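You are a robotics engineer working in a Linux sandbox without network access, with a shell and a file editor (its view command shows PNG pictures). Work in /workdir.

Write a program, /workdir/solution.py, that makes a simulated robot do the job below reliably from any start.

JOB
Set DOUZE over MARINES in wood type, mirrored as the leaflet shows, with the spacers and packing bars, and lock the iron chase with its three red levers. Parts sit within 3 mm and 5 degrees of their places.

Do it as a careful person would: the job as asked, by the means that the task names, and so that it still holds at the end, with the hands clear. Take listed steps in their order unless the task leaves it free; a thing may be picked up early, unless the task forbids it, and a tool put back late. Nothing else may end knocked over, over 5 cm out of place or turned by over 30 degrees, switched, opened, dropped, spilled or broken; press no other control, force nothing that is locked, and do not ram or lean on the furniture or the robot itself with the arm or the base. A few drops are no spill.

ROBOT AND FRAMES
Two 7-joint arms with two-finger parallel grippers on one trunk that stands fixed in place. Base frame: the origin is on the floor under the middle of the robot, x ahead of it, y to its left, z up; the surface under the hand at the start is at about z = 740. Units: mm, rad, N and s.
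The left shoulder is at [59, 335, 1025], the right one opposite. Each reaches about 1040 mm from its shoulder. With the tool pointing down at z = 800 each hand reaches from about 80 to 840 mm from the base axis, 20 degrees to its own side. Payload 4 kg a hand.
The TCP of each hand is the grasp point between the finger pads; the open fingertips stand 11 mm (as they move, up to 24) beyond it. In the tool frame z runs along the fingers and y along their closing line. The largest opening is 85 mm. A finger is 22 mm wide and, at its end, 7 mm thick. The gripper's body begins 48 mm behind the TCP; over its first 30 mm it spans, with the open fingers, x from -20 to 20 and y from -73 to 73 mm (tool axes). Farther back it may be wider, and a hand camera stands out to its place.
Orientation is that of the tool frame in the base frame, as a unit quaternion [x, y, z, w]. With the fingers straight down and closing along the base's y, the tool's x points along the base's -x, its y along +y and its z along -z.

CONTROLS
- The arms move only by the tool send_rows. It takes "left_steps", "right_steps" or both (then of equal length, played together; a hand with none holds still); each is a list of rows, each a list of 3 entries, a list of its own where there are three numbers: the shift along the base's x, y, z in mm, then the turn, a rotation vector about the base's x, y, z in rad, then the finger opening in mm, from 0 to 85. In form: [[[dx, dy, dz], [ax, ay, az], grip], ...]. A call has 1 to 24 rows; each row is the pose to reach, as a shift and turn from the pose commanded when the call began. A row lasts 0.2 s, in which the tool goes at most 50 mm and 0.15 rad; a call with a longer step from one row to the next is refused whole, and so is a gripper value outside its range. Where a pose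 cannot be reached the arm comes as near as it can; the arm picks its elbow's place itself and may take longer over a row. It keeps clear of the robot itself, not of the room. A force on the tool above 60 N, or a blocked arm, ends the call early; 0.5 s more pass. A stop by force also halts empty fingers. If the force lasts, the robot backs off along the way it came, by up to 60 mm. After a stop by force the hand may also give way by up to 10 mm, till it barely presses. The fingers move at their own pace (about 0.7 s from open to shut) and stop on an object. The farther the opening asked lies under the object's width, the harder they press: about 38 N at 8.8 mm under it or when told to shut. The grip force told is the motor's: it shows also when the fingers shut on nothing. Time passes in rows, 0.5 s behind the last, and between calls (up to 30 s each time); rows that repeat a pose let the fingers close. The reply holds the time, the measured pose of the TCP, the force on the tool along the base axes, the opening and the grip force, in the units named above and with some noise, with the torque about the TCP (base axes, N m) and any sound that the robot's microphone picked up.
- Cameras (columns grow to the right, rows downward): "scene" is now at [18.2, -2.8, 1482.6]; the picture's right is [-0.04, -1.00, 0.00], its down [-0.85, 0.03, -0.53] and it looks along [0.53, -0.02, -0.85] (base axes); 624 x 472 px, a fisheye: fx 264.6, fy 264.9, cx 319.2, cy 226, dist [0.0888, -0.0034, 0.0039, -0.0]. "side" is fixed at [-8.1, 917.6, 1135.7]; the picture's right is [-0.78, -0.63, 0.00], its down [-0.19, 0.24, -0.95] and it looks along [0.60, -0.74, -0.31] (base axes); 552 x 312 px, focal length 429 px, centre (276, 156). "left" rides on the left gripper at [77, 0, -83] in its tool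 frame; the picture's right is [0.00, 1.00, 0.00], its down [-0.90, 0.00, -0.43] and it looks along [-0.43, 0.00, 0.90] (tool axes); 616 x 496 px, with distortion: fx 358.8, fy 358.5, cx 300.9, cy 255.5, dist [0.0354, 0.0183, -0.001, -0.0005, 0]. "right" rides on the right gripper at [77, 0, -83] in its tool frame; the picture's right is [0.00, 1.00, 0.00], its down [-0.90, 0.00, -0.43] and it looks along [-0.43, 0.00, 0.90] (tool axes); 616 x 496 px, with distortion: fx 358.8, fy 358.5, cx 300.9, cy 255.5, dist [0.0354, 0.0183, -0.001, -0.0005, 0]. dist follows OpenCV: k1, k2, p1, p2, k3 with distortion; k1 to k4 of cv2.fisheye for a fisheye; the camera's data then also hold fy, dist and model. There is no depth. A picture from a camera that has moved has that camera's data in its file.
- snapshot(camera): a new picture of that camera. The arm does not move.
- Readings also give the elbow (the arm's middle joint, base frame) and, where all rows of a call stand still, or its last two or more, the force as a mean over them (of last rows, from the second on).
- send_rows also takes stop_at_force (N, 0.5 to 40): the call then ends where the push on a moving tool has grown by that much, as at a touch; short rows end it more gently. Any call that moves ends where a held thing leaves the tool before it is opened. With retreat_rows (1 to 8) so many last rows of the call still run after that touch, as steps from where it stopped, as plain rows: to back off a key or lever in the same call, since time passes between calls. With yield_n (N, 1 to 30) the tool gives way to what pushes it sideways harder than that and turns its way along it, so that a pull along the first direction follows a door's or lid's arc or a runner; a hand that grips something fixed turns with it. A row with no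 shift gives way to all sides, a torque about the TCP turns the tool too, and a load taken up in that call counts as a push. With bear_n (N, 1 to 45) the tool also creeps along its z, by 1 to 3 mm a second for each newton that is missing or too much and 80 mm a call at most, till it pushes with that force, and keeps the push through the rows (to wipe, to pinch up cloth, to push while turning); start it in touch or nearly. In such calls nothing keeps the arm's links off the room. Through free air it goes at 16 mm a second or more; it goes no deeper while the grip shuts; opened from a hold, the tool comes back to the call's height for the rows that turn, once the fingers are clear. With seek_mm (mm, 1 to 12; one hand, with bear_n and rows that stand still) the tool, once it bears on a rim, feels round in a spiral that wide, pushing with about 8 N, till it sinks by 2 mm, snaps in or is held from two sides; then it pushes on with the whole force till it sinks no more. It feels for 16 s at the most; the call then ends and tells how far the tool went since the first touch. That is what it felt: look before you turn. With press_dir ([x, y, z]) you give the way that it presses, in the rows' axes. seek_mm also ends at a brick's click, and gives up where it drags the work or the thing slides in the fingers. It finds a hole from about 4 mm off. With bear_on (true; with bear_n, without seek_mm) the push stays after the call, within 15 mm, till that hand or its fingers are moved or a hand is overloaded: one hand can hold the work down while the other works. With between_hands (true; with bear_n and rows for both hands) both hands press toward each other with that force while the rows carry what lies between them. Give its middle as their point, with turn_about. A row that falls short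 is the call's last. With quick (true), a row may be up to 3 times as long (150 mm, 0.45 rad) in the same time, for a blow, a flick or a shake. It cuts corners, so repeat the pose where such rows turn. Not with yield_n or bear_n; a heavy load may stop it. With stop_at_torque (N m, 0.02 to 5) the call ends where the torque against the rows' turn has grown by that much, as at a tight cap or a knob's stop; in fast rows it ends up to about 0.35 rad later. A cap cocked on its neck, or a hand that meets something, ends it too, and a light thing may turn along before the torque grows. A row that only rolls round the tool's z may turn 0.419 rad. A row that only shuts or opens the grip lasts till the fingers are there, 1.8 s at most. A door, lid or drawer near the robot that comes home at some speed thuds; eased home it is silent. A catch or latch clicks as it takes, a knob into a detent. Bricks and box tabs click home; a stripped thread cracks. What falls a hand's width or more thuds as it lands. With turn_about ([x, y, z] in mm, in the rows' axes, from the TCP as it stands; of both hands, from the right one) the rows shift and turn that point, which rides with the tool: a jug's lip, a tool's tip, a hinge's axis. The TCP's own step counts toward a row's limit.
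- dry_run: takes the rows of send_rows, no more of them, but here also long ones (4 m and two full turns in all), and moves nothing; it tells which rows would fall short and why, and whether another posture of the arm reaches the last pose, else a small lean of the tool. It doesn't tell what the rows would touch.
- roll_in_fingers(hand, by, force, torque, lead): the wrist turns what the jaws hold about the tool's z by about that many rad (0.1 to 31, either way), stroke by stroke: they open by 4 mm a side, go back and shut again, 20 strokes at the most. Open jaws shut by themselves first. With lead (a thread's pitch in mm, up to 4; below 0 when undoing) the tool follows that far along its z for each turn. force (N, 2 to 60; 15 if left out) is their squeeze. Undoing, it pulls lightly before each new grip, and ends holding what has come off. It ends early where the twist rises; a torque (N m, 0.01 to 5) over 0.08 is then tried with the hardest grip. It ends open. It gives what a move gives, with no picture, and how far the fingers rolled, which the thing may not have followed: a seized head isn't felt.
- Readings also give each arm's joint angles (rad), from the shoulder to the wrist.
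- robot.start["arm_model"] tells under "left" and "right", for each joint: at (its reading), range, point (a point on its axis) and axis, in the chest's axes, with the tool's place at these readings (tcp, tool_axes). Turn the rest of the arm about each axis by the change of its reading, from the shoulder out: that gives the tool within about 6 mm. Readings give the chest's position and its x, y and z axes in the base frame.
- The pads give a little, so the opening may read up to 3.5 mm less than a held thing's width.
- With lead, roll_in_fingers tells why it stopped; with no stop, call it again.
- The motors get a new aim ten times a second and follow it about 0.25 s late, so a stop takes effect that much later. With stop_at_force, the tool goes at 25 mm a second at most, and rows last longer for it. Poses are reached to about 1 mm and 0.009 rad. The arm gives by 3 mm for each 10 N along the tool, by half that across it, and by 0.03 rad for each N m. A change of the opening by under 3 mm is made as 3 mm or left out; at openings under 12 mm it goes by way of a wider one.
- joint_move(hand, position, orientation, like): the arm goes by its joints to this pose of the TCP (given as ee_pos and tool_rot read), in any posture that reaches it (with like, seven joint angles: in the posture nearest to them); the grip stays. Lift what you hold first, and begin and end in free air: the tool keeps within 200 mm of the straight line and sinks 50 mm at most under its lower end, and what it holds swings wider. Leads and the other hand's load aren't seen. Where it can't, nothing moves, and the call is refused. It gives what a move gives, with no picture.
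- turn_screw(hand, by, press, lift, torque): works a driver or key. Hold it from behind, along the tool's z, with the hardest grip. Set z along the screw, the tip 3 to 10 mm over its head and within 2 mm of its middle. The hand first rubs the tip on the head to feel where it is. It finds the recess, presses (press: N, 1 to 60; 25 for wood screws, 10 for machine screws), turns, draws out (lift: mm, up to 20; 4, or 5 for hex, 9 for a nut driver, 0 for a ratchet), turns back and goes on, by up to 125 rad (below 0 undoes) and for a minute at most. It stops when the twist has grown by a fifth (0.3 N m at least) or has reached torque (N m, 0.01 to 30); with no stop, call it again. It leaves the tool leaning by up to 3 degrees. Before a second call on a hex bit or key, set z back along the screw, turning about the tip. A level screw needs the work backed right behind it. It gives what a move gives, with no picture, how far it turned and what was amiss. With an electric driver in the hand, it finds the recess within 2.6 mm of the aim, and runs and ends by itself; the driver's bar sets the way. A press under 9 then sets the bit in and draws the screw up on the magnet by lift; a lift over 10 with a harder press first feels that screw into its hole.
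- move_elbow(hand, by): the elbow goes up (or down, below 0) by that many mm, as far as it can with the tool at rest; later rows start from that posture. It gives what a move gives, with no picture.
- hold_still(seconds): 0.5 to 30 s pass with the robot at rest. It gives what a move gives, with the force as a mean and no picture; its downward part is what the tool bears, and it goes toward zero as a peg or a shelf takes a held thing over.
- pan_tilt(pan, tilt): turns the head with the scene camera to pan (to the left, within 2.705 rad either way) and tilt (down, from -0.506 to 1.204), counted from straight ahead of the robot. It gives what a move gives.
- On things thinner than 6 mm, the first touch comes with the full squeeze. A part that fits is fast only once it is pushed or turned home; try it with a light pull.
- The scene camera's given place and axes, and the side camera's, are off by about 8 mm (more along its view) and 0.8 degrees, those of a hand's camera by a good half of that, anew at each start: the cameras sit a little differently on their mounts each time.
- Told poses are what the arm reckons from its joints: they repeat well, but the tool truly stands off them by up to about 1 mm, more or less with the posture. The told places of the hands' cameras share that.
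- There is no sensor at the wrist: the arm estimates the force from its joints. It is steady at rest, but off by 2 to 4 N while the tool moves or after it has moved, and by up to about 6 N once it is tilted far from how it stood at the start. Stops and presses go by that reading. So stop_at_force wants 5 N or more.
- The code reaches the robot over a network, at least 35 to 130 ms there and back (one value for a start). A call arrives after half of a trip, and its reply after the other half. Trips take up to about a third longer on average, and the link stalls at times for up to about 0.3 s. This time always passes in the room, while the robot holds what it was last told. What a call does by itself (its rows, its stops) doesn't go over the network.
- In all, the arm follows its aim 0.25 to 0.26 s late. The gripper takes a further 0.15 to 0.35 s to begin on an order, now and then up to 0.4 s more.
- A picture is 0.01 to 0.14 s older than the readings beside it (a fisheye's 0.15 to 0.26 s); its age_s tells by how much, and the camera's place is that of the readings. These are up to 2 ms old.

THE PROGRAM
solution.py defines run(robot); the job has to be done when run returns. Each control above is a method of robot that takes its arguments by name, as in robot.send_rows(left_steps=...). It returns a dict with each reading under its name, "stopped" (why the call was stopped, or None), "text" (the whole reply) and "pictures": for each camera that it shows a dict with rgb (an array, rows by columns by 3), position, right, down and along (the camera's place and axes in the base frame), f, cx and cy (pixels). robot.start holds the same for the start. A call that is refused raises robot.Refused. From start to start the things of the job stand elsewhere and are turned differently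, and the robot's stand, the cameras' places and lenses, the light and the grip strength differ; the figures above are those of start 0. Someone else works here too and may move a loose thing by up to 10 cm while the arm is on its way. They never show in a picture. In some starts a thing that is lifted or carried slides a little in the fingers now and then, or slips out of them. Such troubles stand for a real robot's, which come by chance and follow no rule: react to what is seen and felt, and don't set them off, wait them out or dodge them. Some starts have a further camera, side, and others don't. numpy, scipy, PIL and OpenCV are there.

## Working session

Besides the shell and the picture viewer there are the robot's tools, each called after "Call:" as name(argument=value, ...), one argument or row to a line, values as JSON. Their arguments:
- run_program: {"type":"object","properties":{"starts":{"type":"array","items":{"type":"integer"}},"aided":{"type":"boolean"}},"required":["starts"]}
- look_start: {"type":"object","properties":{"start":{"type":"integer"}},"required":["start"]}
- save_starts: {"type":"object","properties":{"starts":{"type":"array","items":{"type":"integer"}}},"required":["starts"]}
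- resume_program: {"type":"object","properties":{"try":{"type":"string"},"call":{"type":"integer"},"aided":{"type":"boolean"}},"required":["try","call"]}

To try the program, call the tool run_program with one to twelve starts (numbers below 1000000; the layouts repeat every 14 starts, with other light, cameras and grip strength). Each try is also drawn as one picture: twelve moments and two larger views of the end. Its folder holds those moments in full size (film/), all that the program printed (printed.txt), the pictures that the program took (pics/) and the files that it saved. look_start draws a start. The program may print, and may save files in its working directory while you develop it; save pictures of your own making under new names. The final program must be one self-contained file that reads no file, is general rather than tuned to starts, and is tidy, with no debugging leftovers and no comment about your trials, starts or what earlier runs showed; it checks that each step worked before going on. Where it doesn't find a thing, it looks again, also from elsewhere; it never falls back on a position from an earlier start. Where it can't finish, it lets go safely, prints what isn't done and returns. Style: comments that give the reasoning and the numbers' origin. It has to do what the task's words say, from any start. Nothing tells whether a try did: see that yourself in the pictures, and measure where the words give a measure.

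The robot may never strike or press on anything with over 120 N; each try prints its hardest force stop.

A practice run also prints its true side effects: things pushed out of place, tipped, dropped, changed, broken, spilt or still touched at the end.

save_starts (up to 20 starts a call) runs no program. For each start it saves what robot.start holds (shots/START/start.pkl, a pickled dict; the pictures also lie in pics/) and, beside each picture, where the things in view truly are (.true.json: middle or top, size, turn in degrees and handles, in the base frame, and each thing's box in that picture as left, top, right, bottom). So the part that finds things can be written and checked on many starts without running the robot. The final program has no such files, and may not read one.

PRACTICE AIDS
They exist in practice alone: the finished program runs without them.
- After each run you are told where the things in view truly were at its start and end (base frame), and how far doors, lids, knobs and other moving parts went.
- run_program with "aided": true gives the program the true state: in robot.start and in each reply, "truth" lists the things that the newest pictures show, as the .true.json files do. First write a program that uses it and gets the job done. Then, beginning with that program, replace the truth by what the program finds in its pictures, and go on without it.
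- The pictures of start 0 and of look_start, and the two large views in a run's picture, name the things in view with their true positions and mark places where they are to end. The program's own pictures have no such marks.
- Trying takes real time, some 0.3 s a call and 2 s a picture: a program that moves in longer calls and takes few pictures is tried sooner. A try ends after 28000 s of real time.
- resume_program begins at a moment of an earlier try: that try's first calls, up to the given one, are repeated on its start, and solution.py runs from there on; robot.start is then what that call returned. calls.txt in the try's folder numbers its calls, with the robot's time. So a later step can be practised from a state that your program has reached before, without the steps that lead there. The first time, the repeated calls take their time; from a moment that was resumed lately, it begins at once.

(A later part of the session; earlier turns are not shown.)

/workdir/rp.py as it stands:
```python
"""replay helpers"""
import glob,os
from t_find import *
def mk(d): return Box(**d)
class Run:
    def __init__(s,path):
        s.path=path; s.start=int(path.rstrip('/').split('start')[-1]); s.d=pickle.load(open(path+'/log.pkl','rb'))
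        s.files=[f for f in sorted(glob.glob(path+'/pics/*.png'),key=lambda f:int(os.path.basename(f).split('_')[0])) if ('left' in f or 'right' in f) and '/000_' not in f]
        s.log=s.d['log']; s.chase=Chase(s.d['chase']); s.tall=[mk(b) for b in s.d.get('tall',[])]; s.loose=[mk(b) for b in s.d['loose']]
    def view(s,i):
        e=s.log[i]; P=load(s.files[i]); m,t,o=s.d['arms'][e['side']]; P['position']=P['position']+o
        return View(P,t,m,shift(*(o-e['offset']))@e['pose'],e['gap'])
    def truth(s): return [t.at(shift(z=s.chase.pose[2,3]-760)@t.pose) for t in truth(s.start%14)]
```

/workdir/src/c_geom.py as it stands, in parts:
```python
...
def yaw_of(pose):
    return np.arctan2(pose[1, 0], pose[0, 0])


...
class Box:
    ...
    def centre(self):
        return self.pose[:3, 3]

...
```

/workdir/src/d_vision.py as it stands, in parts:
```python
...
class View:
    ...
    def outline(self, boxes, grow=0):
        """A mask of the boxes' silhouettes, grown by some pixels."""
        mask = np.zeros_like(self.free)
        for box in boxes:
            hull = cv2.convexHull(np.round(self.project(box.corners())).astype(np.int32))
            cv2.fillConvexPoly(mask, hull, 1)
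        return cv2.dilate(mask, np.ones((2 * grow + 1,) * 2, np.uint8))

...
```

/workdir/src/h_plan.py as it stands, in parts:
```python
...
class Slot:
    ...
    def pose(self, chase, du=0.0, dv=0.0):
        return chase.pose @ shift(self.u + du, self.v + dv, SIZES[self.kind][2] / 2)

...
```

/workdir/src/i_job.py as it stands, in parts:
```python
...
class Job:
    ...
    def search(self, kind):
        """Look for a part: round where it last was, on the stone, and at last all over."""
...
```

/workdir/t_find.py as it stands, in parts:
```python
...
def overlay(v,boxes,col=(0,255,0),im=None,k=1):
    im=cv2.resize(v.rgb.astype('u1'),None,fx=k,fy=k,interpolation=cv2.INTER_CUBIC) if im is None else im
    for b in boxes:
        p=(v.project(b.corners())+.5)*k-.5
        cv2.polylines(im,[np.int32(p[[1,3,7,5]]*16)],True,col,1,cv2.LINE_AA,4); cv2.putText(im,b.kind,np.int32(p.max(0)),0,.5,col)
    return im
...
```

Call:
run_program(
  starts=[1,7,8,9,10,12,13,14,16,17,18,19],
)

```text
start 1: the program ran to its end; ended at 1161 s after 500 calls; force stops 0; side effects: none; picture: runs/014_start1/film.png
truly, at the start (base frame, mm): blank spacer middle [532.0, -81.0, 748.0], turned -124.0 degrees; letter d block middle [699.0, -164.0, 752.0], turned 81.0 degrees; letter o block middle [594.0, 455.0, 752.0], turned -9.0 degrees; letter u block middle [668.0, -291.0, 752.0], turned -78.0 degrees; letter z block middle [633.0, -217.0, 752.0], turned -124.0 degrees; letter e block middle [698.0, -416.0, 752.0], turned 105.0 degrees; blank spacer middle [564.0, -364.0, 748.0], turned -130.0 degrees; letter m block middle [823.0, 136.0, 752.0], turned -134.0 degrees; letter a block middle [550.0, 346.0, 752.0], turned -135.0 degrees; letter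 r block middle [638.0, 579.0, 752.0], turned -121.0 degrees; letter i block middle [725.0, 495.0, 752.0], turned -16.0 degrees; letter n block middle [557.0, -182.0, 752.0], turned 57.0 degrees; letter e block middle [434.0, -278.0, 752.0], turned -98.0 degrees; letter s block middle [422.0, 362.0, 752.0], turned 48.0 degrees; thin spacing strip middle [931.0, 324.0, 748.0], turned 162.0 degrees; short packing bar middle [745.0, 287.0, 748.0], turned 86.0 degrees
truly, at the end (base frame, mm): blank spacer middle [736.0, 123.0, 768.0], turned -90.0 degrees; letter d block middle [736.0, -5.0, 772.0], turned -90.0 degrees; letter o block middle [736.0, 23.0, 772.0], turned -90.0 degrees; letter u block middle [736.0, 51.0, 772.0], turned -90.0 degrees; letter z block middle [736.0, 76.0, 772.0], turned -90.0 degrees; letter e block middle [691.0, 99.0, 772.0], turned -90.0 degrees; blank spacer middle [736.0, -31.0, 768.0], turned -90.0 degrees; letter m block middle [692.0, -27.0, 772.0], turned -90.0 degrees; letter a block middle [692.0, 5.0, 772.0], turned -90.0 degrees; letter r block middle [691.0, 33.0, 772.0], turned -90.0 degrees; letter i block middle [691.0, 53.0, 772.0], turned 90.0 degrees; letter n block middle [691.0, 74.0, 772.0], turned 90.0 degrees; letter e block middle [736.0, 99.0, 772.0], turned -90.0 degrees; letter s block middle [692.0, 123.0, 772.0], turned -90.0 degrees; thin spacing strip middle [714.0, 46.0, 768.0], turned 90.0 degrees; short packing bar middle [714.0, 142.0, 768.0], turned -179.0 degrees

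start 7: the program ran to its end; ended at 1170 s after 526 calls; force stops 0; side effects: none; picture: runs/014_start7/film.png
truly, at the start (base frame, mm): blank spacer middle [723.0, -234.0, 748.0], turned -170.0 degrees; letter d block middle [385.0, -307.0, 752.0], turned 63.0 degrees; letter o block middle [540.0, 381.0, 752.0], turned -72.0 degrees; letter u block middle [510.0, -278.0, 752.0], turned 176.0 degrees; letter z block middle [593.0, -398.0, 752.0], turned 146.0 degrees; letter e block middle [593.0, -246.0, 752.0], turned 54.0 degrees; blank spacer middle [356.0, -224.0, 748.0], turned 156.0 degrees; letter m block middle [429.0, 391.0, 752.0], turned -126.0 degrees; letter a block middle [501.0, 181.0, 752.0], turned -50.0 degrees; letter r block middle [660.0, 234.0, 752.0], turned -156.0 degrees; letter i block middle [740.0, 27.0, 752.0], turned -52.0 degrees; letter n block middle [378.0, -121.0, 752.0], turned -109.0 degrees; letter e block middle [431.0, -173.0, 752.0], turned -160.0 degrees; letter s block middle [787.0, 308.0, 752.0], turned 151.0 degrees; thin spacing strip middle [714.0, 156.0, 748.0], turned 87.0 degrees; short packing bar middle [669.0, 326.0, 748.0], turned -44.0 degrees
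truly, at the end (base frame, mm): blank spacer middle [636.0, -131.0, 768.0], turned 90.0 degrees; letter d block middle [636.0, -105.0, 772.0], turned -90.0 degrees; letter o block middle [636.0, -77.0, 772.0], turned 90.0 degrees; letter u block middle [636.0, -50.0, 772.0], turned -90.0 degrees; letter z block middle [636.0, -25.0, 772.0], turned -90.0 degrees; letter e block middle [636.0, -2.0, 772.0], turned -90.0 degrees; blank spacer middle [636.0, 22.0, 768.0], turned -90.0 degrees; letter m block middle [592.0, -127.0, 772.0], turned -90.0 degrees; letter a block middle [592.0, -95.0, 772.0], turned -90.0 degrees; letter r block middle [592.0, -67.0, 772.0], turned -90.0 degrees; letter i block middle [592.0, -47.0, 772.0], turned 90.0 degrees; letter n block middle [592.0, -26.0, 772.0], turned 90.0 degrees; letter e block middle [592.0, -1.0, 772.0], turned -90.0 degrees; letter s block middle [592.0, 23.0, 772.0], turned -90.0 degrees; thin spacing strip middle [614.0, -55.0, 768.0], turned -90.0 degrees; short packing bar middle [614.0, 42.0, 768.0], turned 1.0 degrees

start 8: the program ran to its end; ended at 1031 s after 454 calls; force stops 0; side effects: none; picture: runs/014_start8/film.png
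truly, at the start (base frame, mm): blank spacer middle [787.0, -266.0, 748.0], turned -116.0 degrees; letter d block middle [679.0, -596.0, 752.0], turned 124.0 degrees; letter o block middle [538.0, 128.0, 752.0], turned 17.0 degrees; letter u block middle [847.0, -494.0, 752.0], turned 94.0 degrees; letter z block middle [582.0, -368.0, 752.0], turned 111.0 degrees; letter e block middle [639.0, -324.0, 752.0], turned 81.0 degrees; blank spacer middle [674.0, -517.0, 748.0], turned 101.0 degrees; letter m block middle [631.0, 117.0, 752.0], turned -155.0 degrees; letter a block middle [466.0, -7.0, 752.0], turned -174.0 degrees; letter r block middle [443.0, 357.0, 752.0], turned 94.0 degrees; letter i block middle [523.0, 320.0, 752.0], turned 104.0 degrees; letter n block middle [385.0, -435.0, 752.0], turned -178.0 degrees; letter e block middle [676.0, -427.0, 752.0], turned -137.0 degrees; letter s block middle [529.0, 28.0, 752.0], turned -90.0 degrees; thin spacing strip middle [552.0, 255.0, 748.0], turned -3.0 degrees; short packing bar middle [761.0, 215.0, 748.0], turned 23.0 degrees
truly, at the end (base frame, mm): blank spacer middle [736.0, -28.0, 768.0], turned -90.0 degrees; letter d block middle [736.0, -155.0, 772.0], turned -90.0 degrees; letter o block middle [736.0, -127.0, 772.0], turned -90.0 degrees; letter u block middle [736.0, -100.0, 772.0], turned -90.0 degrees; letter z block middle [736.0, -75.0, 772.0], turned -90.0 degrees; letter e block middle [692.0, -51.0, 772.0], turned -90.0 degrees; blank spacer middle [736.0, -181.0, 769.0], turned 90.0 degrees; letter m block middle [692.0, -177.0, 772.0], turned -90.0 degrees; letter a block middle [691.0, -145.0, 772.0], turned -90.0 degrees; letter r block middle [691.0, -117.0, 772.0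], turned -90.0 degrees; letter i block middle [692.0, -97.0, 772.0], turned -90.0 degrees; letter n block middle [692.0, -76.0, 772.0], turned -90.0 degrees; letter e block middle [736.0, -52.0, 772.0], turned -90.0 degrees; letter s block middle [692.0, -27.0, 772.0], turned -90.0 degrees; thin spacing strip middle [714.0, -102.0, 768.0], turned 90.0 degrees; short packing bar middle [761.0, 215.0, 748.0], turned 23.0 degrees
FAILED Stuck('the long bar cannot be brought home')

start 9: the program ran to its end; ended at 1064 s after 469 calls; force stops 0; side effects: none; picture: runs/014_start9/film.png
truly, at the start (base frame, mm): blank spacer middle [569.0, -453.0, 748.0], turned 162.0 degrees; letter d block middle [560.0, -99.0, 752.0], turned 48.0 degrees; letter o block middle [515.0, 381.0, 752.0], turned 38.0 degrees; letter u block middle [811.0, -107.0, 752.0], turned -64.0 degrees; letter z block middle [663.0, -181.0, 752.0], turned -100.0 degrees; letter e block middle [740.0, -416.0, 752.0], turned -70.0 degrees; blank spacer middle [529.0, -196.0, 748.0], turned -69.0 degrees; letter m block middle [459.0, 16.0, 752.0], turned 161.0 degrees; letter a block middle [711.0, 267.0, 752.0], turned 140.0 degrees; letter r block middle [580.0, 422.0, 752.0], turned 166.0 degrees; letter i block middle [526.0, 131.0, 752.0], turned 72.0 degrees; letter n block middle [533.0, -22.0, 752.0], turned 98.0 degrees; letter e block middle [741.0, -142.0, 752.0], turned 109.0 degrees; letter s block middle [572.0, 504.0, 752.0], turned -180.0 degrees; thin spacing strip middle [661.0, 465.0, 748.0], turned 107.0 degrees; short packing bar middle [855.0, 12.0, 748.0], turned 98.0 degrees
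truly, at the end (base frame, mm): blank spacer middle [736.0, -31.0, 768.0], turned 90.0 degrees; letter d block middle [736.0, -5.0, 772.0], turned -90.0 degrees; letter o block middle [736.0, 23.0, 772.0], turned 90.0 degrees; letter u block middle [736.0, 51.0, 772.0], turned -90.0 degrees; letter z block middle [736.0, 76.0, 772.0], turned -90.0 degrees; letter e block middle [736.0, 99.0, 772.0], turned -90.0 degrees; blank spacer middle [736.0, 123.0, 768.0], turned -90.0 degrees; letter m block middle [691.0, -27.0, 772.0], turned -90.0 degrees; letter a block middle [692.0, 5.0, 772.0], turned -90.0 degrees; letter r block middle [692.0, 33.0, 772.0], turned -90.0 degrees; letter i block middle [692.0, 53.0, 772.0], turned -90.0 degrees; letter n block middle [691.0, 74.0, 772.0], turned -90.0 degrees; letter e block middle [691.0, 99.0, 772.0], turned -90.0 degrees; letter s block middle [692.0, 124.0, 772.0], turned -90.0 degrees; thin spacing strip middle [714.0, 46.0, 768.0], turned -90.0 degrees; short packing bar middle [855.0, 12.0, 748.0], turned 98.0 degrees
FAILED Stuck('the short bar cannot be brought home')

start 10: the program ran to its end; ended at 1140 s after 504 calls; force stops 0; side effects: none; picture: runs/014_start10/film.png
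truly, at the start (base frame, mm): blank spacer middle [774.0, -44.0, 748.0], turned -67.0 degrees; letter d block middle [479.0, -97.0, 752.0], turned 3.0 degrees; letter o block middle [423.0, 201.0, 752.0], turned -43.0 degrees; letter u block middle [582.0, -225.0, 752.0], turned 30.0 degrees; letter z block middle [535.0, -346.0, 752.0], turned -125.0 degrees; letter e block middle [845.0, -351.0, 752.0], turned 104.0 degrees; blank spacer middle [452.0, -250.0, 748.0], turned 151.0 degrees; letter m block middle [756.0, 216.0, 752.0], turned -104.0 degrees; letter a block middle [453.0, 18.0, 752.0], turned 179.0 degrees; letter r block middle [818.0, 325.0, 752.0], turned 59.0 degrees; letter i block middle [879.0, 234.0, 752.0], turned 103.0 degrees; letter n block middle [782.0, -192.0, 752.0], turned 68.0 degrees; letter e block middle [690.0, -239.0, 752.0], turned 51.0 degrees; letter s block middle [577.0, 302.0, 752.0], turned -13.0 degrees; thin spacing strip middle [584.0, 448.0, 748.0], turned -83.0 degrees; short packing bar middle [577.0, 148.0, 748.0], turned 0.0 degrees
truly, at the end (base frame, mm): blank spacer middle [686.0, 22.0, 768.0], turned -90.0 degrees; letter d block middle [686.0, -105.0, 772.0], turned -90.0 degrees; letter o block middle [686.0, -77.0, 772.0], turned 90.0 degrees; letter u block middle [686.0, -49.0, 772.0], turned -90.0 degrees; letter z block middle [686.0, -24.0, 772.0], turned -90.0 degrees; letter e block middle [642.0, -1.0, 772.0], turned -90.0 degrees; blank spacer middle [686.0, -131.0, 768.0], turned -90.0 degrees; letter m block middle [642.0, -127.0, 772.0], turned -90.0 degrees; letter a block middle [642.0, -95.0, 772.0], turned -90.0 degrees; letter r block middle [642.0, -67.0, 772.0], turned -90.0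 degrees; letter i block middle [641.0, -47.0, 772.0], turned 90.0 degrees; letter n block middle [641.0, -26.0, 772.0], turned 90.0 degrees; letter e block middle [686.0, -1.0, 772.0], turned -90.0 degrees; letter s block middle [642.0, 23.0, 772.0], turned -90.0 degrees; thin spacing strip middle [664.0, -54.0, 768.0], turned 90.0 degrees; short packing bar middle [664.0, 42.0, 768.0], turned -180.0 degrees

start 12: the program ran to its end; ended at 727 s after 333 calls; force stops 0; side effects: none; picture: runs/014_start12/film.png
truly, at the start (base frame, mm): blank spacer middle [755.0, -107.0, 748.0], turned -152.0 degrees; letter d block middle [699.0, -238.0, 752.0], turned 65.0 degrees; letter o block middle [418.0, 276.0, 752.0], turned 24.0 degrees; letter u block middle [615.0, -533.0, 752.0], turned 5.0 degrees; letter z block middle [482.0, -323.0, 752.0], turned 4.0 degrees; letter e block middle [441.0, -523.0, 752.0], turned -7.0 degrees; blank spacer middle [356.0, -196.0, 748.0], turned 34.0 degrees; letter m block middle [606.0, 188.0, 752.0], turned -109.0 degrees; letter a block middle [797.0, 205.0, 752.0], turned -66.0 degrees; letter r block middle [421.0, 145.0, 752.0], turned -143.0 degrees; letter i block middle [438.0, 35.0, 752.0], turned 138.0 degrees; letter n block middle [426.0, -133.0, 752.0], turned 25.0 degrees; letter e block middle [601.0, -220.0, 752.0], turned 128.0 degrees; letter s block middle [671.0, 435.0, 752.0], turned -159.0 degrees; thin spacing strip middle [479.0, 441.0, 748.0], turned -37.0 degrees; short packing bar middle [556.0, 323.0, 748.0], turned -31.0 degrees
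truly, at the end (base frame, mm): blank spacer middle [636.0, 23.0, 768.0], turned -90.0 degrees; letter d block middle [636.0, -105.0, 772.0], turned -90.0 degrees; letter o block middle [636.0, -77.0, 772.0], turned 90.0 degrees; letter u block middle [636.0, -49.0, 772.0], turned -90.0 degrees; letter z block middle [636.0, -24.0, 772.0], turned -90.0 degrees; letter e block middle [636.0, -1.0, 772.0], turned -90.0 degrees; blank spacer middle [636.0, -131.0, 768.0], turned -90.0 degrees; letter m block middle [592.0, -127.0, 772.0], turned -90.0 degrees; letter a block middle [879.0, 206.0, 752.0], turned -71.0 degrees; letter r block middle [421.0, 145.0, 752.0], turned -143.0 degrees; letter i block middle [438.0, 35.0, 752.0], turned 138.0 degrees; letter n block middle [426.0, -133.0, 752.0], turned 25.0 degrees; letter e block middle [601.0, -220.0, 752.0], turned 128.0 degrees; letter s block middle [671.0, 435.0, 752.0], turned -159.0 degrees; thin spacing strip middle [614.0, -54.0, 768.0], turned 90.0 degrees; short packing bar middle [556.0, 323.0, 748.0], turned -31.0 degrees
FAILED Stuck('the A cannot be brought home')

start 13: the program ran to its end; ended at 1172 s after 511 calls; force stops 0; side effects: none; picture: runs/014_start13/film.png
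truly, at the start (base frame, mm): blank spacer middle [684.0, -236.0, 748.0], turned -136.0 degrees; letter d block middle [444.0, -3.0, 752.0], turned -164.0 degrees; letter o block middle [583.0, 502.0, 752.0], turned -156.0 degrees; letter u block middle [594.0, -451.0, 752.0], turned 46.0 degrees; letter z block middle [572.0, -317.0, 752.0], turned -38.0 degrees; letter e block middle [789.0, 55.0, 752.0], turned -135.0 degrees; blank spacer middle [528.0, -224.0, 748.0], turned -69.0 degrees; letter m block middle [479.0, 56.0, 752.0], turned 28.0 degrees; letter a block middle [772.0, 205.0, 752.0], turned -7.0 degrees; letter r block middle [536.0, 386.0, 752.0], turned 134.0 degrees; letter i block middle [801.0, 301.0, 752.0], turned -165.0 degrees; letter n block middle [518.0, -141.0, 752.0], turned -149.0 degrees; letter e block middle [710.0, -362.0, 752.0], turned -107.0 degrees; letter s block middle [632.0, 404.0, 752.0], turned 120.0 degrees; thin spacing strip middle [771.0, 385.0, 748.0], turned -179.0 degrees; short packing bar middle [695.0, 254.0, 748.0], turned -129.0 degrees
truly, at the end (base frame, mm): blank spacer middle [686.0, -81.0, 769.0], turned 90.0 degrees; letter d block middle [686.0, -55.0, 772.0], turned -90.0 degrees; letter o block middle [686.0, -27.0, 772.0], turned 90.0 degrees; letter u block middle [686.0, 0.0, 772.0], turned -90.0 degrees; letter z block middle [686.0, 25.0, 772.0], turned -90.0 degrees; letter e block middle [642.0, 49.0, 772.0], turned -90.0 degrees; blank spacer middle [686.0, 72.0, 768.0], turned -90.0 degrees; letter m block middle [642.0, -77.0, 772.0], turned -90.0 degrees; letter a block middle [642.0, -45.0, 772.0], turned -90.0 degrees; letter r block middle [642.0, -17.0, 772.0], turned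 -90.0 degrees; letter i block middle [642.0, 3.0, 772.0], turned -90.0 degrees; letter n block middle [642.0, 24.0, 772.0], turned 90.0 degrees; letter e block middle [686.0, 48.0, 772.0], turned -90.0 degrees; letter s block middle [642.0, 73.0, 772.0], turned -90.0 degrees; thin spacing strip middle [664.0, -4.0, 768.0], turned 90.0 degrees; short packing bar middle [664.0, 92.0, 768.0], turned 0.0 degrees

start 14: the program ran to its end; ended at 1096 s after 477 calls; force stops 0; side effects: none; picture: runs/014_start14/film.png
truly, at the start (base frame, mm): blank spacer middle [635.0, -232.0, 748.0], turned 48.0 degrees; letter d block middle [427.0, 6.0, 752.0], turned -108.0 degrees; letter o block middle [390.0, 108.0, 752.0], turned -163.0 degrees; letter u block middle [535.0, -295.0, 752.0], turned -9.0 degrees; letter z block middle [662.0, -148.0, 752.0], turned -51.0 degrees; letter e block middle [453.0, -211.0, 752.0], turned 17.0 degrees; blank spacer middle [692.0, -206.0, 748.0], turned -36.0 degrees; letter m block middle [860.0, 389.0, 752.0], turned -180.0 degrees; letter a block middle [457.0, 485.0, 752.0], turned 146.0 degrees; letter r block middle [557.0, 267.0, 752.0], turned 83.0 degrees; letter i block middle [405.0, 332.0, 752.0], turned -49.0 degrees; letter n block middle [603.0, -174.0, 752.0], turned 110.0 degrees; letter e block middle [394.0, -53.0, 752.0], turned -23.0 degrees; letter s block middle [373.0, 161.0, 752.0], turned -81.0 degrees; thin spacing strip middle [703.0, 497.0, 748.0], turned 94.0 degrees; short packing bar middle [629.0, 422.0, 748.0], turned 89.0 degrees
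truly, at the end (base frame, mm): blank spacer middle [636.0, -31.0, 768.0], turned -90.0 degrees; letter d block middle [636.0, -5.0, 772.0], turned -90.0 degrees; letter o block middle [636.0, 23.0, 772.0], turned -90.0 degrees; letter u block middle [636.0, 50.0, 772.0], turned -90.0 degrees; letter z block middle [636.0, 75.0, 772.0], turned -90.0 degrees; letter e block middle [592.0, 99.0, 772.0], turned -90.0 degrees; blank spacer middle [636.0, 122.0, 768.0], turned 90.0 degrees; letter m block middle [592.0, -27.0, 772.0], turned -90.0 degrees; letter a block middle [592.0, 5.0, 772.0], turned -90.0 degrees; letter r block middle [592.0, 33.0, 772.0], turned -90.0 degrees; letter i block middle [592.0, 53.0, 772.0], turned 90.0 degrees; letter n block middle [592.0, 74.0, 772.0], turned 90.0 degrees; letter e block middle [636.0, 99.0, 772.0], turned -90.0 degrees; letter s block middle [592.0, 123.0, 772.0], turned -90.0 degrees; thin spacing strip middle [614.0, 46.0, 768.0], turned -90.0 degrees; short packing bar middle [614.0, 142.0, 768.0], turned 1.0 degrees

start 16: the program ran to its end; ended at 1120 s after 507 calls; force stops 0; side effects: none; picture: runs/014_start16/film.png
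truly, at the start (base frame, mm): blank spacer middle [348.0, -206.0, 748.0], turned -101.0 degrees; letter d block middle [489.0, -200.0, 752.0], turned -43.0 degrees; letter o block middle [749.0, 312.0, 752.0], turned -96.0 degrees; letter u block middle [750.0, -245.0, 752.0], turned -109.0 degrees; letter z block middle [647.0, -391.0, 752.0], turned -143.0 degrees; letter e block middle [632.0, -297.0, 752.0], turned 31.0 degrees; blank spacer middle [576.0, -438.0, 748.0], turned 42.0 degrees; letter m block middle [648.0, 329.0, 752.0], turned -53.0 degrees; letter a block middle [410.0, 105.0, 752.0], turned -104.0 degrees; letter r block middle [474.0, 190.0, 752.0], turned -89.0 degrees; letter i block middle [495.0, -59.0, 752.0], turned 28.0 degrees; letter n block middle [483.0, -401.0, 752.0], turned -32.0 degrees; letter e block middle [913.0, -271.0, 752.0], turned -77.0 degrees; letter s block middle [575.0, 398.0, 752.0], turned 119.0 degrees; thin spacing strip middle [774.0, 390.0, 748.0], turned 177.0 degrees; short packing bar middle [422.0, 19.0, 748.0], turned -9.0 degrees
truly, at the end (base frame, mm): blank spacer middle [686.0, 22.0, 768.0], turned -90.0 degrees; letter d block middle [686.0, -105.0, 772.0], turned -90.0 degrees; letter o block middle [686.0, -77.0, 772.0], turned -90.0 degrees; letter u block middle [686.0, -50.0, 772.0], turned -90.0 degrees; letter z block middle [686.0, -25.0, 772.0], turned -90.0 degrees; letter e block middle [686.0, -2.0, 772.0], turned -90.0 degrees; blank spacer middle [686.0, -131.0, 768.0], turned -90.0 degrees; letter m block middle [642.0, -127.0, 772.0], turned -90.0 degrees; letter a block middle [642.0, -95.0, 772.0], turned -90.0 degrees; letter r block middle [642.0, -67.0, 772.0], turned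 -90.0 degrees; letter i block middle [642.0, -47.0, 772.0], turned -90.0 degrees; letter n block middle [641.0, -26.0, 772.0], turned -90.0 degrees; letter e block middle [641.0, -1.0, 772.0], turned -90.0 degrees; letter s block middle [642.0, 22.0, 772.0], turned -90.0 degrees; thin spacing strip middle [664.0, -55.0, 768.0], turned 90.0 degrees; short packing bar middle [664.0, 42.0, 768.0], turned -179.0 degrees

start 17: the program ran to its end; ended at 1085 s after 483 calls; force stops 0; side effects: none; picture: runs/014_start17/film.png
truly, at the start (base frame, mm): blank spacer middle [386.0, -337.0, 748.0], turned 153.0 degrees; letter d block middle [407.0, -59.0, 752.0], turned 62.0 degrees; letter o block middle [326.0, 250.0, 752.0], turned -149.0 degrees; letter u block middle [591.0, -377.0, 752.0], turned 62.0 degrees; letter z block middle [456.0, -390.0, 752.0], turned 136.0 degrees; letter e block middle [563.0, -306.0, 752.0], turned -128.0 degrees; blank spacer middle [317.0, -432.0, 748.0], turned -121.0 degrees; letter m block middle [671.0, 197.0, 752.0], turned 97.0 degrees; letter a block middle [755.0, -13.0, 752.0], turned 174.0 degrees; letter r block middle [675.0, 285.0, 752.0], turned 61.0 degrees; letter i block middle [418.0, 18.0, 752.0], turned -61.0 degrees; letter n block middle [366.0, -198.0, 752.0], turned -144.0 degrees; letter e block middle [632.0, -438.0, 752.0], turned 48.0 degrees; letter s block middle [408.0, 455.0, 752.0], turned -148.0 degrees; thin spacing strip middle [554.0, 376.0, 748.0], turned 23.0 degrees; short packing bar middle [753.0, 235.0, 748.0], turned 59.0 degrees
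truly, at the end (base frame, mm): blank spacer middle [636.0, -131.0, 768.0], turned 90.0 degrees; letter d block middle [636.0, -105.0, 772.0], turned -90.0 degrees; letter o block middle [636.0, -77.0, 772.0], turned 90.0 degrees; letter u block middle [636.0, -50.0, 772.0], turned -90.0 degrees; letter z block middle [636.0, -25.0, 772.0], turned -90.0 degrees; letter e block middle [591.0, -1.0, 772.0], turned -90.0 degrees; blank spacer middle [636.0, 22.0, 768.0], turned -90.0 degrees; letter m block middle [592.0, -127.0, 772.0], turned -90.0 degrees; letter a block middle [591.0, -95.0, 772.0], turned -90.0 degrees; letter r block middle [592.0, -67.0, 772.0], turned -90.0 degrees; letter i block middle [591.0, -47.0, 772.0], turned -90.0 degrees; letter n block middle [591.0, -26.0, 772.0], turned 90.0 degrees; letter e block middle [636.0, -2.0, 772.0], turned -90.0 degrees; letter s block middle [592.0, 23.0, 772.0], turned -90.0 degrees; thin spacing strip middle [614.0, -54.0, 768.0], turned 90.0 degrees; short packing bar middle [614.0, 42.0, 768.0], turned 0.0 degrees

start 18: the program ran to its end; ended at 1179 s after 516 calls; force stops 0; side effects: none; picture: runs/014_start18/film.png
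truly, at the start (base frame, mm): blank spacer middle [450.0, 3.0, 748.0], turned -17.0 degrees; letter d block middle [703.0, -246.0, 752.0], turned 162.0 degrees; letter o block middle [401.0, 65.0, 752.0], turned -70.0 degrees; letter u block middle [523.0, -470.0, 752.0], turned -114.0 degrees; letter z block middle [386.0, -84.0, 752.0], turned 111.0 degrees; letter e block middle [402.0, -11.0, 752.0], turned 13.0 degrees; blank spacer middle [587.0, -221.0, 748.0], turned 93.0 degrees; letter m block middle [454.0, 429.0, 752.0], turned 121.0 degrees; letter a block middle [559.0, 308.0, 752.0], turned -48.0 degrees; letter r block middle [624.0, 405.0, 752.0], turned 176.0 degrees; letter i block middle [413.0, 132.0, 752.0], turned -3.0 degrees; letter n block middle [808.0, -327.0, 752.0], turned 79.0 degrees; letter e block middle [590.0, -421.0, 752.0], turned -24.0 degrees; letter s block middle [423.0, 254.0, 752.0], turned -152.0 degrees; thin spacing strip middle [662.0, 458.0, 748.0], turned -5.0 degrees; short packing bar middle [734.0, 271.0, 748.0], turned -79.0 degrees
truly, at the end (base frame, mm): blank spacer middle [636.0, 22.0, 768.0], turned 90.0 degrees; letter d block middle [636.0, -105.0, 772.0], turned -90.0 degrees; letter o block middle [636.0, -77.0, 772.0], turned 90.0 degrees; letter u block middle [636.0, -50.0, 772.0], turned -90.0 degrees; letter z block middle [636.0, -25.0, 772.0], turned -90.0 degrees; letter e block middle [592.0, -1.0, 772.0], turned -90.0 degrees; blank spacer middle [636.0, -131.0, 768.0], turned 90.0 degrees; letter m block middle [592.0, -127.0, 772.0], turned -90.0 degrees; letter a block middle [592.0, -95.0, 772.0], turned -90.0 degrees; letter r block middle [592.0, -67.0, 772.0], turned -90.0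 degrees; letter i block middle [592.0, -47.0, 772.0], turned -90.0 degrees; letter n block middle [592.0, -26.0, 772.0], turned -90.0 degrees; letter e block middle [636.0, -2.0, 772.0], turned -90.0 degrees; letter s block middle [592.0, 23.0, 772.0], turned -90.0 degrees; thin spacing strip middle [614.0, -55.0, 768.0], turned -90.0 degrees; short packing bar middle [614.0, 42.0, 768.0], turned 1.0 degrees

start 19: the program ran to its end; ended at 1095 s after 484 calls; force stops 0; side effects: none; picture: runs/014_start19/film.png
truly, at the start (base frame, mm): blank spacer middle [727.0, -328.0, 748.0], turned -25.0 degrees; letter d block middle [306.0, -190.0, 752.0], turned 101.0 degrees; letter o block middle [620.0, 164.0, 752.0], turned 91.0 degrees; letter u block middle [607.0, -463.0, 752.0], turned 0.0 degrees; letter z block middle [351.0, -246.0, 752.0], turned 90.0 degrees; letter e block middle [457.0, -13.0, 752.0], turned -157.0 degrees; blank spacer middle [668.0, -228.0, 748.0], turned 117.0 degrees; letter m block middle [702.0, 405.0, 752.0], turned 33.0 degrees; letter a block middle [382.0, 16.0, 752.0], turned -174.0 degrees; letter r block middle [802.0, 261.0, 752.0], turned 124.0 degrees; letter i block middle [526.0, 346.0, 752.0], turned -4.0 degrees; letter n block middle [791.0, -392.0, 752.0], turned 86.0 degrees; letter e block middle [428.0, -374.0, 752.0], turned -154.0 degrees; letter s block middle [478.0, 152.0, 752.0], turned -54.0 degrees; thin spacing strip middle [713.0, 275.0, 748.0], turned -76.0 degrees; short packing bar middle [482.0, 479.0, 748.0], turned 164.0 degrees
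truly, at the end (base frame, mm): blank spacer middle [636.0, -131.0, 769.0], turned -90.0 degrees; letter d block middle [636.0, -105.0, 772.0], turned -90.0 degrees; letter o block middle [636.0, -77.0, 772.0], turned 90.0 degrees; letter u block middle [636.0, -50.0, 772.0], turned -90.0 degrees; letter z block middle [636.0, -25.0, 772.0], turned -90.0 degrees; letter e block middle [591.0, -1.0, 772.0], turned -90.0 degrees; blank spacer middle [636.0, 22.0, 768.0], turned -90.0 degrees; letter m block middle [591.0, -127.0, 772.0], turned -90.0 degrees; letter a block middle [592.0, -95.0, 772.0], turned -90.0 degrees; letter r block middle [592.0, -67.0, 772.0], turned -90.0 degrees; letter i block middle [592.0, -47.0, 772.0], turned -90.0 degrees; letter n block middle [591.0, -26.0, 772.0], turned -90.0 degrees; letter e block middle [636.0, -2.0, 772.0], turned -90.0 degrees; letter s block middle [591.0, 23.0, 772.0], turned -90.0 degrees; thin spacing strip middle [614.0, -54.0, 768.0], turned -90.0 degrees; short packing bar middle [614.0, 42.0, 768.0], turned 1.0 degrees
```

```bash
cd /workdir; for s in 1 7 10 13 14 16 17 18 19 8 9 12; do echo "== $s"; grep "SETBACK\|REPLY\|END" runs/014_start$s/notes.txt | cut -c1-200 | uniq -c -w 40; done
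```

```text
== 1
      1 END real 1104.21 cpu 113.19 #93 c500
== 7
      1 SETBACK the fingers did not close on the I #61 c312
      1 END real 1183.01 cpu 86.88 #95 c526
== 10
      1 END real 1098.09 cpu 98.57 #95 c504
== 13
      1 END real 1139.15 cpu 90.48 #90 c511
== 14
      1 END real 1099.66 cpu 100.22 #88 c477
== 16
      1 SETBACK the fingers did not close on the D #29 c93
      1 END real 1090.08 cpu 96.98 #94 c507
== 17
      1 END real 1117.03 cpu 96.39 #90 c483
== 18
      1     REPLY stopped in row 17 (right hand): the held thing left the tool; the commanded pose is now the measured one | [] #83 c414
      1 SETBACK stopped in row 17 (right hand): the held thing left the tool; the commanded pose is now the measured one #83 c414
      1 END real 1143.4 cpu 109.5 #102 c516
== 19
      1 END real 1033.3 cpu 84.87 #91 c484
== 8
      1 SETBACK the fingers did not close on the U #36 c137
      1 SETBACK no way to take the long bar #78 c408
      1 SETBACK no way to take the long bar #81 c420
      1 SETBACK no way to take the long bar #83 c426
      1 SETBACK no way to take the long bar #85 c432
      1 SETBACK no way to take the long bar #87 c438
      1 SETBACK no way to take the long bar #89 c444
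      1 SETBACK no way to take the long bar #91 c450
      1 END real 1043.49 cpu 121.44 #92 c454
== 9
      1 SETBACK no way to take the short bar #78 c429
      1 SETBACK no way to take the short bar #80 c435
      1 SETBACK no way to take the short bar #82 c441
      1 SETBACK no way to take the short bar #84 c447
      1 SETBACK no way to take the short bar #86 c453
      1 SETBACK no way to take the short bar #88 c459
      1 SETBACK no way to take the short bar #90 c465
      1 END real 1037.24 cpu 111.65 #91 c469
== 12
      1     REPLY stopped in row 8 (left hand): the held thing left the tool; the commanded pose is now the measured one | [] #51 c223
      1 SETBACK stopped in row 8 (left hand): the held thing left the tool; the commanded pose is now the measured one #51 c223
      1 SETBACK the fingers did not close on the A #61 c281
      1 SETBACK no way to take the A #63 c288
      1 SETBACK no way to take the A #65 c296
      1 SETBACK no way to take the A #67 c304
      1 SETBACK no way to take the A #69 c312
      1 SETBACK no way to take the A #71 c320
      1 SETBACK no way to take the A #73 c328
      1 END real 773.05 cpu 79.61 #74 c333
```

```bash
cd /workdir && for s in 8 9 12; do echo "== $s"; grep -v "^  File\|^    \(job\|~\|raise\)" runs/014_start$s/notes.txt | awk '/^== /{n=NR} {a[NR]=$0} END{for(i=n;i<=NR&&i<n+12;i++)print a[i]}' | cut -c1-330; sed -n 1p runs/014_start$s/notes.txt; done
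```

```text
== 8
== 14 S 898.0 #73 c382
  refit S 0.98 [0.03 0.01] -0.03 #74 c385
  sense 8.06 #74 c385
  carry left direct 1.12 38 [32.97  0.    0.  ] [28.64  0.    0.  ] #74 c385
  gripped left 24 24.4 [ 1.04 -0.29  0.47] #74 c388
  landed False [-0.98 -0.35 -0.31] [-1.5 -0.4  2.8] 24.4 #74 c390
  off S [21.46 14.68] 0.22 #75 c394
  push left [ 0. -1.] 21.46 False -0.58 [-0.9  1.4 -0.2] [116.58   0.    -0.  ] #75 c397
  off S [ 1.03 14.63] 0.45 #76 c400
  push left [1. 0.] 14.63 False -0.19 [-6.  -0.7  0.8] [30.95  0.    0.  ] #76 c403
  off S [0.96 0.12] -0.08 #77 c406
  refit strip 0.87 [0.53 2.2 ] 0.45 #78 c408
fixtures [ 761.78 -195.11] 0.66 [1040.01   20.62  849.33] 0.69 #-1 c5
== 9
== 14 S 839.0 #67 c364
  refit S 0.98 [0.   0.02] -0.04 #68 c367
  sense 11.18 #68 c367
  carry left direct 0.69 38 [251.37   0.     0.  ] [16.84  0.    0.  ] #68 c367
  gripped left 24 24.4 [0.03 0.21 0.51] #68 c370
  landed False [0.5  0.4  0.08] [ 0.4 -0.3  2.7] 24.4 #68 c374
  off S [22.14 11.29] -0.29 #69 c378
  push left [ 0. -1.] 22.14 False -1.31 [-0.4  0.3 -0.1] [104.3   0.    0. ] #69 c381
  off S [ 0.99 12.19] 0.22 #70 c384
  push left [1. 0.] 12.19 False -0.2 [-7.8  0.9  1.7] [19.12  0.    0.  ] #70 c387
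  off S [ 1.61 -0.28] 0.01 #71 c390
  refit long bar 0.99 [ 0.08 -0.09] -0.01 #74 c398
fixtures [760.89 -51.11] 0.68 [1049.13   20.5   849.33] 0.67 #-1 c5
== 12
== 9 A 600.7 #60 c274
  refit A 0.98 [-0.01 -0.  ] -0.07 #61 c277
  carry left direct 1.19 43 [ 36.29  -0.   -10.  ] [ 40.83   0.   -10.  ] #61 c277
  gripped left 29 16.8 [ 0.38 -0.08  0.5 ] #61 c280
SETBACK the fingers did not close on the A #61 c281
A 879.9 205.8 109 @278 | C 508.8 238.1 94 @263 | E 600.4 -221.8 -52 @227 | I 438.5 34.2 -42 @280 | N 426.0 -133.8 25 @257 | P 581.7 237.9 90 @313 | R 421.7 145.3 37 @276 | S 671.3 434.3 21 @270 | long bar 621.8 -414.3 162 @273 | short bar 557.7 321.9 -121 @283 #62 c285
SETBACK no way to take the A #63 c288
A 879.8 206.2 109 @279 | C 508.8 238.1 94 @263 | E 600.4 -221.8 -52 @227 | I 438.5 34.2 -42 @280 | N 426.0 -133.8 25 @257 | P 581.7 237.9 90 @313 | R 421.7 145.3 37 @276 | S 671.3 434.3 21 @270 | long bar 621.8 -414.3 162 @273 | short bar 557.7 321.9 -121 @283 #64 c293
SETBACK no way to take the A #65 c296
A 880.0 206.1 109 @279 | C 508.8 238.1 94 @263 | E 600.4 -221.8 -52 @227 | I 438.5 34.2 -42 @280 | N 426.0 -133.8 25 @257 | P 581.7 237.9 90 @313 | R 421.7 145.3 37 @276 | S 671.3 434.3 21 @270 | long bar 621.8 -414.3 162 @273 | short bar 557.7 321.9 -121 @283 #66 c301
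SETBACK no way to take the A #67 c304
A 879.9 206.0 109 @278 | C 508.8 238.1 94 @263 | E 600.4 -221.8 -52 @227 | I 438.5 34.2 -42 @280 | N 426.0 -133.8 25 @257 | P 581.7 237.9 90 @313 | R 421.7 145.3 37 @276 | S 671.3 434.3 21 @270 | long bar 621.8 -414.3 162 @273 | short bar 557.7 321.9 -121 @283 #68 c309
fixtures [ 656.89 -139.11] 0.67 [939.53 -65.43 849.33] 0.67 #-1 c5
```

```bash
cd /workdir && export OMP_NUM_THREADS=1 && grep -A1 "SETBACK no way" runs/014_start8/notes.txt | sed -n 2p; grep -A1 "SETBACK no way" runs/014_start9/notes.txt | sed -n 2p; sed -n 4p runs/014_start8/notes.txt | cut -c1-700; python - <<'E'
from rp import *
ims=[]
for p,i in (('014_start8',81),('014_start9',80),('014_start12',64)):
    r=Run('runs/'+p); v=r.view(i); im=overlay(v,r.loose); m=v.outline(r.tall); im[...,0][m>0]=200; ims.append(im)
    print(p,[(b.kind,b.centre.round(),np.degrees(yaw_of(b.pose)).round()) for b in r.tall], r.chase.pose[:2,3].round())
cv2.imwrite('v/a.png',np.hstack(ims)[...,::-1])
E
```

```text
C 610.0 187.5 94 @182 | P 679.8 189.2 90 @268 | long bar 855.8 -214.3 96 @276 | short bar 761.1 215.8 113 @285 #79 c412
C 609.6 339.6 94 @236 | P 680.1 339.6 89 @200 | short bar 856.4 13.2 -172 @323 #79 c433
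A 465.5 -6.5 7 @282 | C 609.3 189.0 94 @279 | D 679.4 -596.2 -56 @298 | E 639.1 -323.2 -99 @266 | E 676.4 -425.7 43 @269 | I 524.0 320.4 104 @288 | M 630.7 117.5 25 @271 | N 384.8 -434.4 2 @270 | O 538.4 128.8 17 @266 | P 679.8 189.2 90 @268 | R 443.6 357.8 -86 @273 | S 529.5 28.7 90 @265 | U 848.5 -493.6 -86 @340 | Z 582.1 -368.1 -69 @280 | long bar 855.8 -214.3 96 @276 | short bar 761.1 215.8 113 @285 | spacer 787.4 -265.3 -116 @279 | spacer 674.3 -517.2 101 @274 | strip 552.1 255.1 177 @306 #26 c70
014_start8 [('leaflet', array([1032.,   23.,  848.]), np.float64(0.0)), ('pot', array([702., 672., 859.]), np.float64(0.0)), ('pot', array([1032.,  541.,  859.]), np.float64(0.0))] [ 754. -193.]
014_start9 [('leaflet', array([1045.,   30.,  849.]), np.float64(1.0)), ('pot', array([1028.,  676.,  860.]), np.float64(0.0))] [755. -43.]
014_start12 [('leaflet', array([937., -71., 849.]), np.float64(-1.0)), ('pot', array([598., 727., 860.]), np.float64(0.0)), ('pot', array([939., 586., 860.]), np.float64(0.0)), ('pot', array([ 842., -768.,  860.]), np.float64(0.0)), ('pot', array([ 616., -781.,  860.]), np.float64(0.0))] [ 654. -144.]
```

View /workdir/v/a.png

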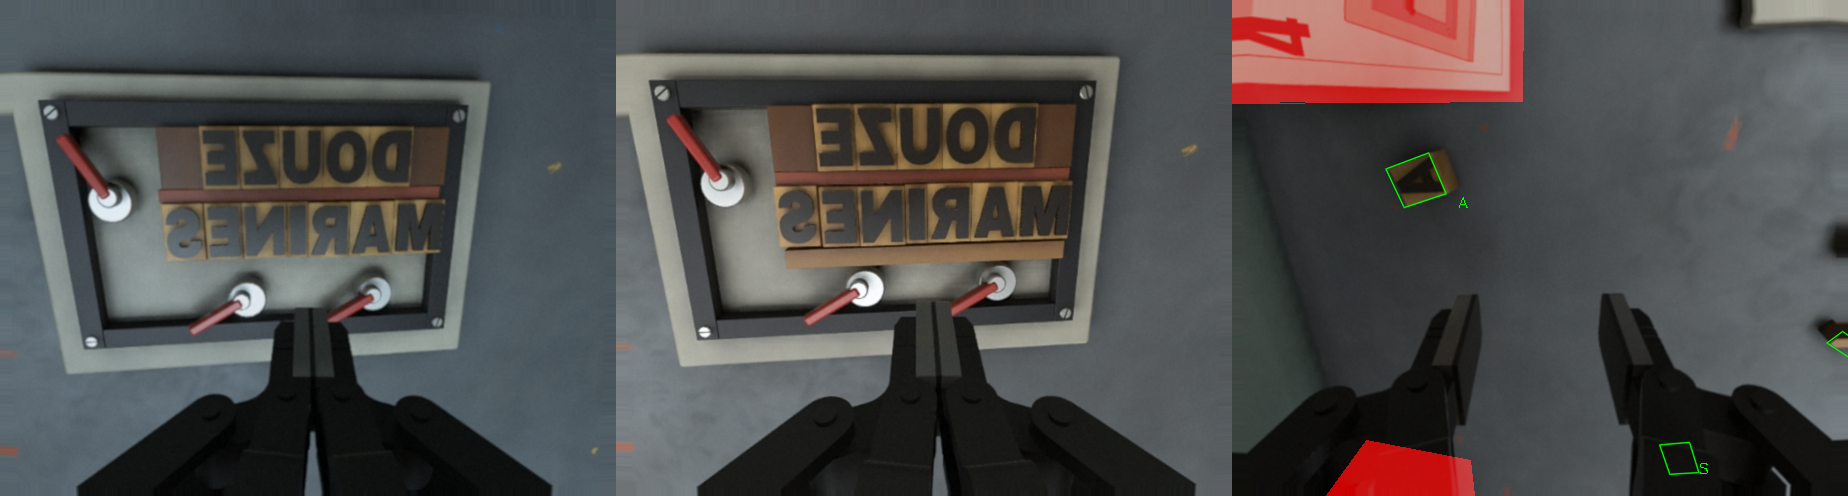

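```bash
cd /workdir && grep -B5 -A9 "REPLY" runs/014_start18/notes.txt | cut -c1-260; echo; grep -B4 -A9 "REPLY" runs/014_start12/notes.txt | cut -c1-200; grep -A3 "^--- 22[123] " runs/014_start12/texts.txt | cut -c1-330; grep -A3 "^--- 41[234] " runs/014_start18/texts.txt | cut -c1-330
```

```text
  off S [ 0.84 -0.29] -0.75 #80 c402
  refit strip 0.92 [3.2  0.28] -0.01 #81 c405
  refit long bar 0.99 [ 0.01 -0.03] -0.03 #83 c409
  carry right direct 0.86 26 [93.32  0.    0.  ] [307.09   0.     0.  ] #83 c409
  gripped right 12 11.9 [ 0.01 -0.29 -0.04] #83 c413
    REPLY stopped in row 17 (right hand): the held thing left the tool; the commanded pose is now the measured one | [] #83 c414
SETBACK stopped in row 17 (right hand): the held thing left the tool; the commanded pose is now the measured one #83 c414
C 509.3 238.0 94 @187 | P 580.0 238.0 90 @203 | short bar 734.1 270.5 -169 @275 | wood 654.9 -221.7 27 @inf #84 c418
  refit spacer 0.93 [-0.95  0.81] -0.67 #85 c420
  off M [-1.27  1.91] 0.47 #85 c420
  push right [ 1. -0.] 1.91 False 0.48 [-5.  -2.1  3.3] [202.14   0.     0.  ] #85 c423
  refit spacer 0.92 [-0.32 -0.  ] -0.01 #86 c426
  off E [-0.07  2.03] 0.3 #86 c426
  off N [-0.57  2.03] 0.08 #86 c426
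  refit long bar 0.99 [0.36 0.31] 0.02 #90 c434

== 7 strip 471.6 #50 c216
  refit strip 0.97 [ 0.06 -0.04] 0.01 #51 c219
  carry left direct 0.18 22 [128.12   0.     0.  ] [305.49   0.     0.  ] #51 c219
  gripped left 8 8.0 [-0.18  0.01  0.84] #51 c222
    REPLY stopped in row 8 (left hand): the held thing left the tool; the commanded pose is now the measured one | [] #51 c223
SETBACK stopped in row 8 (left hand): the held thing left the tool; the commanded pose is now the measured one #51 c223
A 797.8 204.0 114 @269 | C 511.2 237.8 94 @281 | E 600.4 -221.8 -52 @227 | I 438.5 34.2 -42 @280 | M 606.9 187.3 71 @282 | N 426.0 -133.8 25 @257 | P 581.7 237.9 90 @313 | R 421.7 145.3 37 @276 | S 67
  refit strip 0.97 [-0.21  0.12] -0.03 #55 c235
  carry left direct 0.17 22 [126.89   0.     0.  ] [305.49   0.     0.  ] #55 c235
  gripped left 8 8.0 [ 0.27 -0.09 -0.76] #55 c238
  landed False [ 0.32 -0.3   0.3 ] [-2.1  1.5  4.2] 8.0 #55 c241
  sidled 5.67 False 4.5 [-1.5  2.5  5.2] #55 c242
  off strip [-0.04 20.91] 0.11 #56 c247
  push left [ 1. -0.] 20.91 False -0.2 [-4.3  0.6  2.5] [216.86  -0.    -0.  ] #56 c250
--- 221 send_rows left_steps=[[-0.11987068598762107, 0.19378365067581171, -31.638329879968637], [0.001895671564275275, -0.0006360869320726496, -0.004614284225957893], 22.0] (11) stop_at_force=9 ()
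time_s: 483.7
left_ee_pos: [478.4, 440.3, 768.0]
left_tool_rot: [0.947, -0.321, 0.0, 0.001]
--
--- 222 send_rows left_steps=[[0.0, 0.0, 0.0], [3.285266469022387e-19, -1.269867474689587e-19, -3.6543058128140593e-23], 0.0] (1)
time_s: 485.0
left_ee_pos: [478.5, 440.3, 768.0]
left_tool_rot: [0.947, -0.321, 0.0, 0.001]
--
--- 223 send_rows left_steps=[[130.95024869655754, -390.158443044313, 62.01075937561927], [0.001591506469373548, 0.0010832467402350854, 1.848852291414073], 0.0] (22)
time_s: 487.1
left_ee_pos: [498.6, 419.2, 829.7]
left_tool_rot: [0.969, -0.246, -0.004, -0.002]
--- 412 send_rows right_steps=[[-0.5082427952854687, -0.7145605917152125, -31.663700947444454], [0.005877437464066392, 0.0023360273307438542, 0.0006614804490708212], 26.0] (11) stop_at_force=9 ()
time_s: 937.3
left_ee_pos: [436.2, 467.5, 1019.9]
left_tool_rot: [-0.537, 0.843, -0.002, 0.0]
--
--- 413 send_rows right_steps=[[0.0, 0.0, 0.0], [1.5907342246695234e-19, -1.5746588662014825e-19, -5.266768483879999e-18], 0.0] (1)
time_s: 938.5
left_ee_pos: [436.1, 467.5, 1019.9]
left_tool_rot: [-0.537, 0.843, -0.002, 0.0]
--
--- 414 send_rows right_steps=[[73.88414627173017, 242.729885111145, 62.27074854846012], [0.0005525163691675836, 0.002725128635301202, -1.7967192471002842], 0.0] (22)
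time_s: 942.4
left_ee_pos: [436.1, 467.4, 1019.9]
left_tool_rot: [-0.537, 0.843, -0.001, 0.001]
```

```bash
cd /workdir && grep -h "landed True" runs/01[1234]_*/notes.txt | cut -c1-120 | head -30; echo; for f in runs/01[34]_*/notes.txt; do awk -v f=$f '/^== /{k=$3" "$4} /landed/{l=1} /  off /{if(l){print f, $0; l=0}}' $f; done | python3 -c "
import sys,re
for line in sys.stdin:
    m=re.search(r'runs/(\S+)/notes.txt\s+off (.*?) \[\s*(\S+)\s+(\S+)\s*\] (\S+)',line)
    run,k,u,v,t=m.groups(); u,v,t=float(u),float(v),float(t)
    a,b=min(u,v),max(u,v)
    if abs(t)>2 or a>4 or a<-2 or not (18.5<b<23 or k=='short bar' and 31<b<35): print(run,k,u,v,t)
"
```

```text
  landed True [ 0.8  -0.59  3.91] [0.9 0.1 2.4] 36.0 #37 c143
  landed True [0.36 0.25 3.71] [ 1.8 -0.5  1.5] 35.9 #29 c81
  landed True [0.08 0.14 3.2 ] [-0.5  0.8  5.4] 28.0 #71 c341
  landed True [0.56 0.45 2.67] [1.4 0.8 1.1] 24.5 #77 c386
  landed True [-0.62 -0.32  2.69] [-0.5 -1.5  0.9] 36.0 #28 c79

013_start11 S 21.81 12.32 0.1
013_start11 long bar 20.36 4.39 -0.26
013_start6 S 21.32 11.98 -0.05
013_start6 short bar 4.07 33.1 0.06
014_start1 S 20.72 11.51 -0.1
014_start10 S 21.96 12.67 -0.37
014_start13 S 21.62 12.66 0.11
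014_start14 S 21.7 13.55 -0.02
014_start16 S 21.04 11.66 0.43
014_start17 S 20.53 13.02 -0.1
014_start18 S 21.23 13.29 -0.07
014_start19 S 21.6 13.87 0.11
014_start7 S 21.05 11.38 0.08
014_start8 S 21.46 14.68 0.22
014_start9 S 22.14 11.29 -0.29
```

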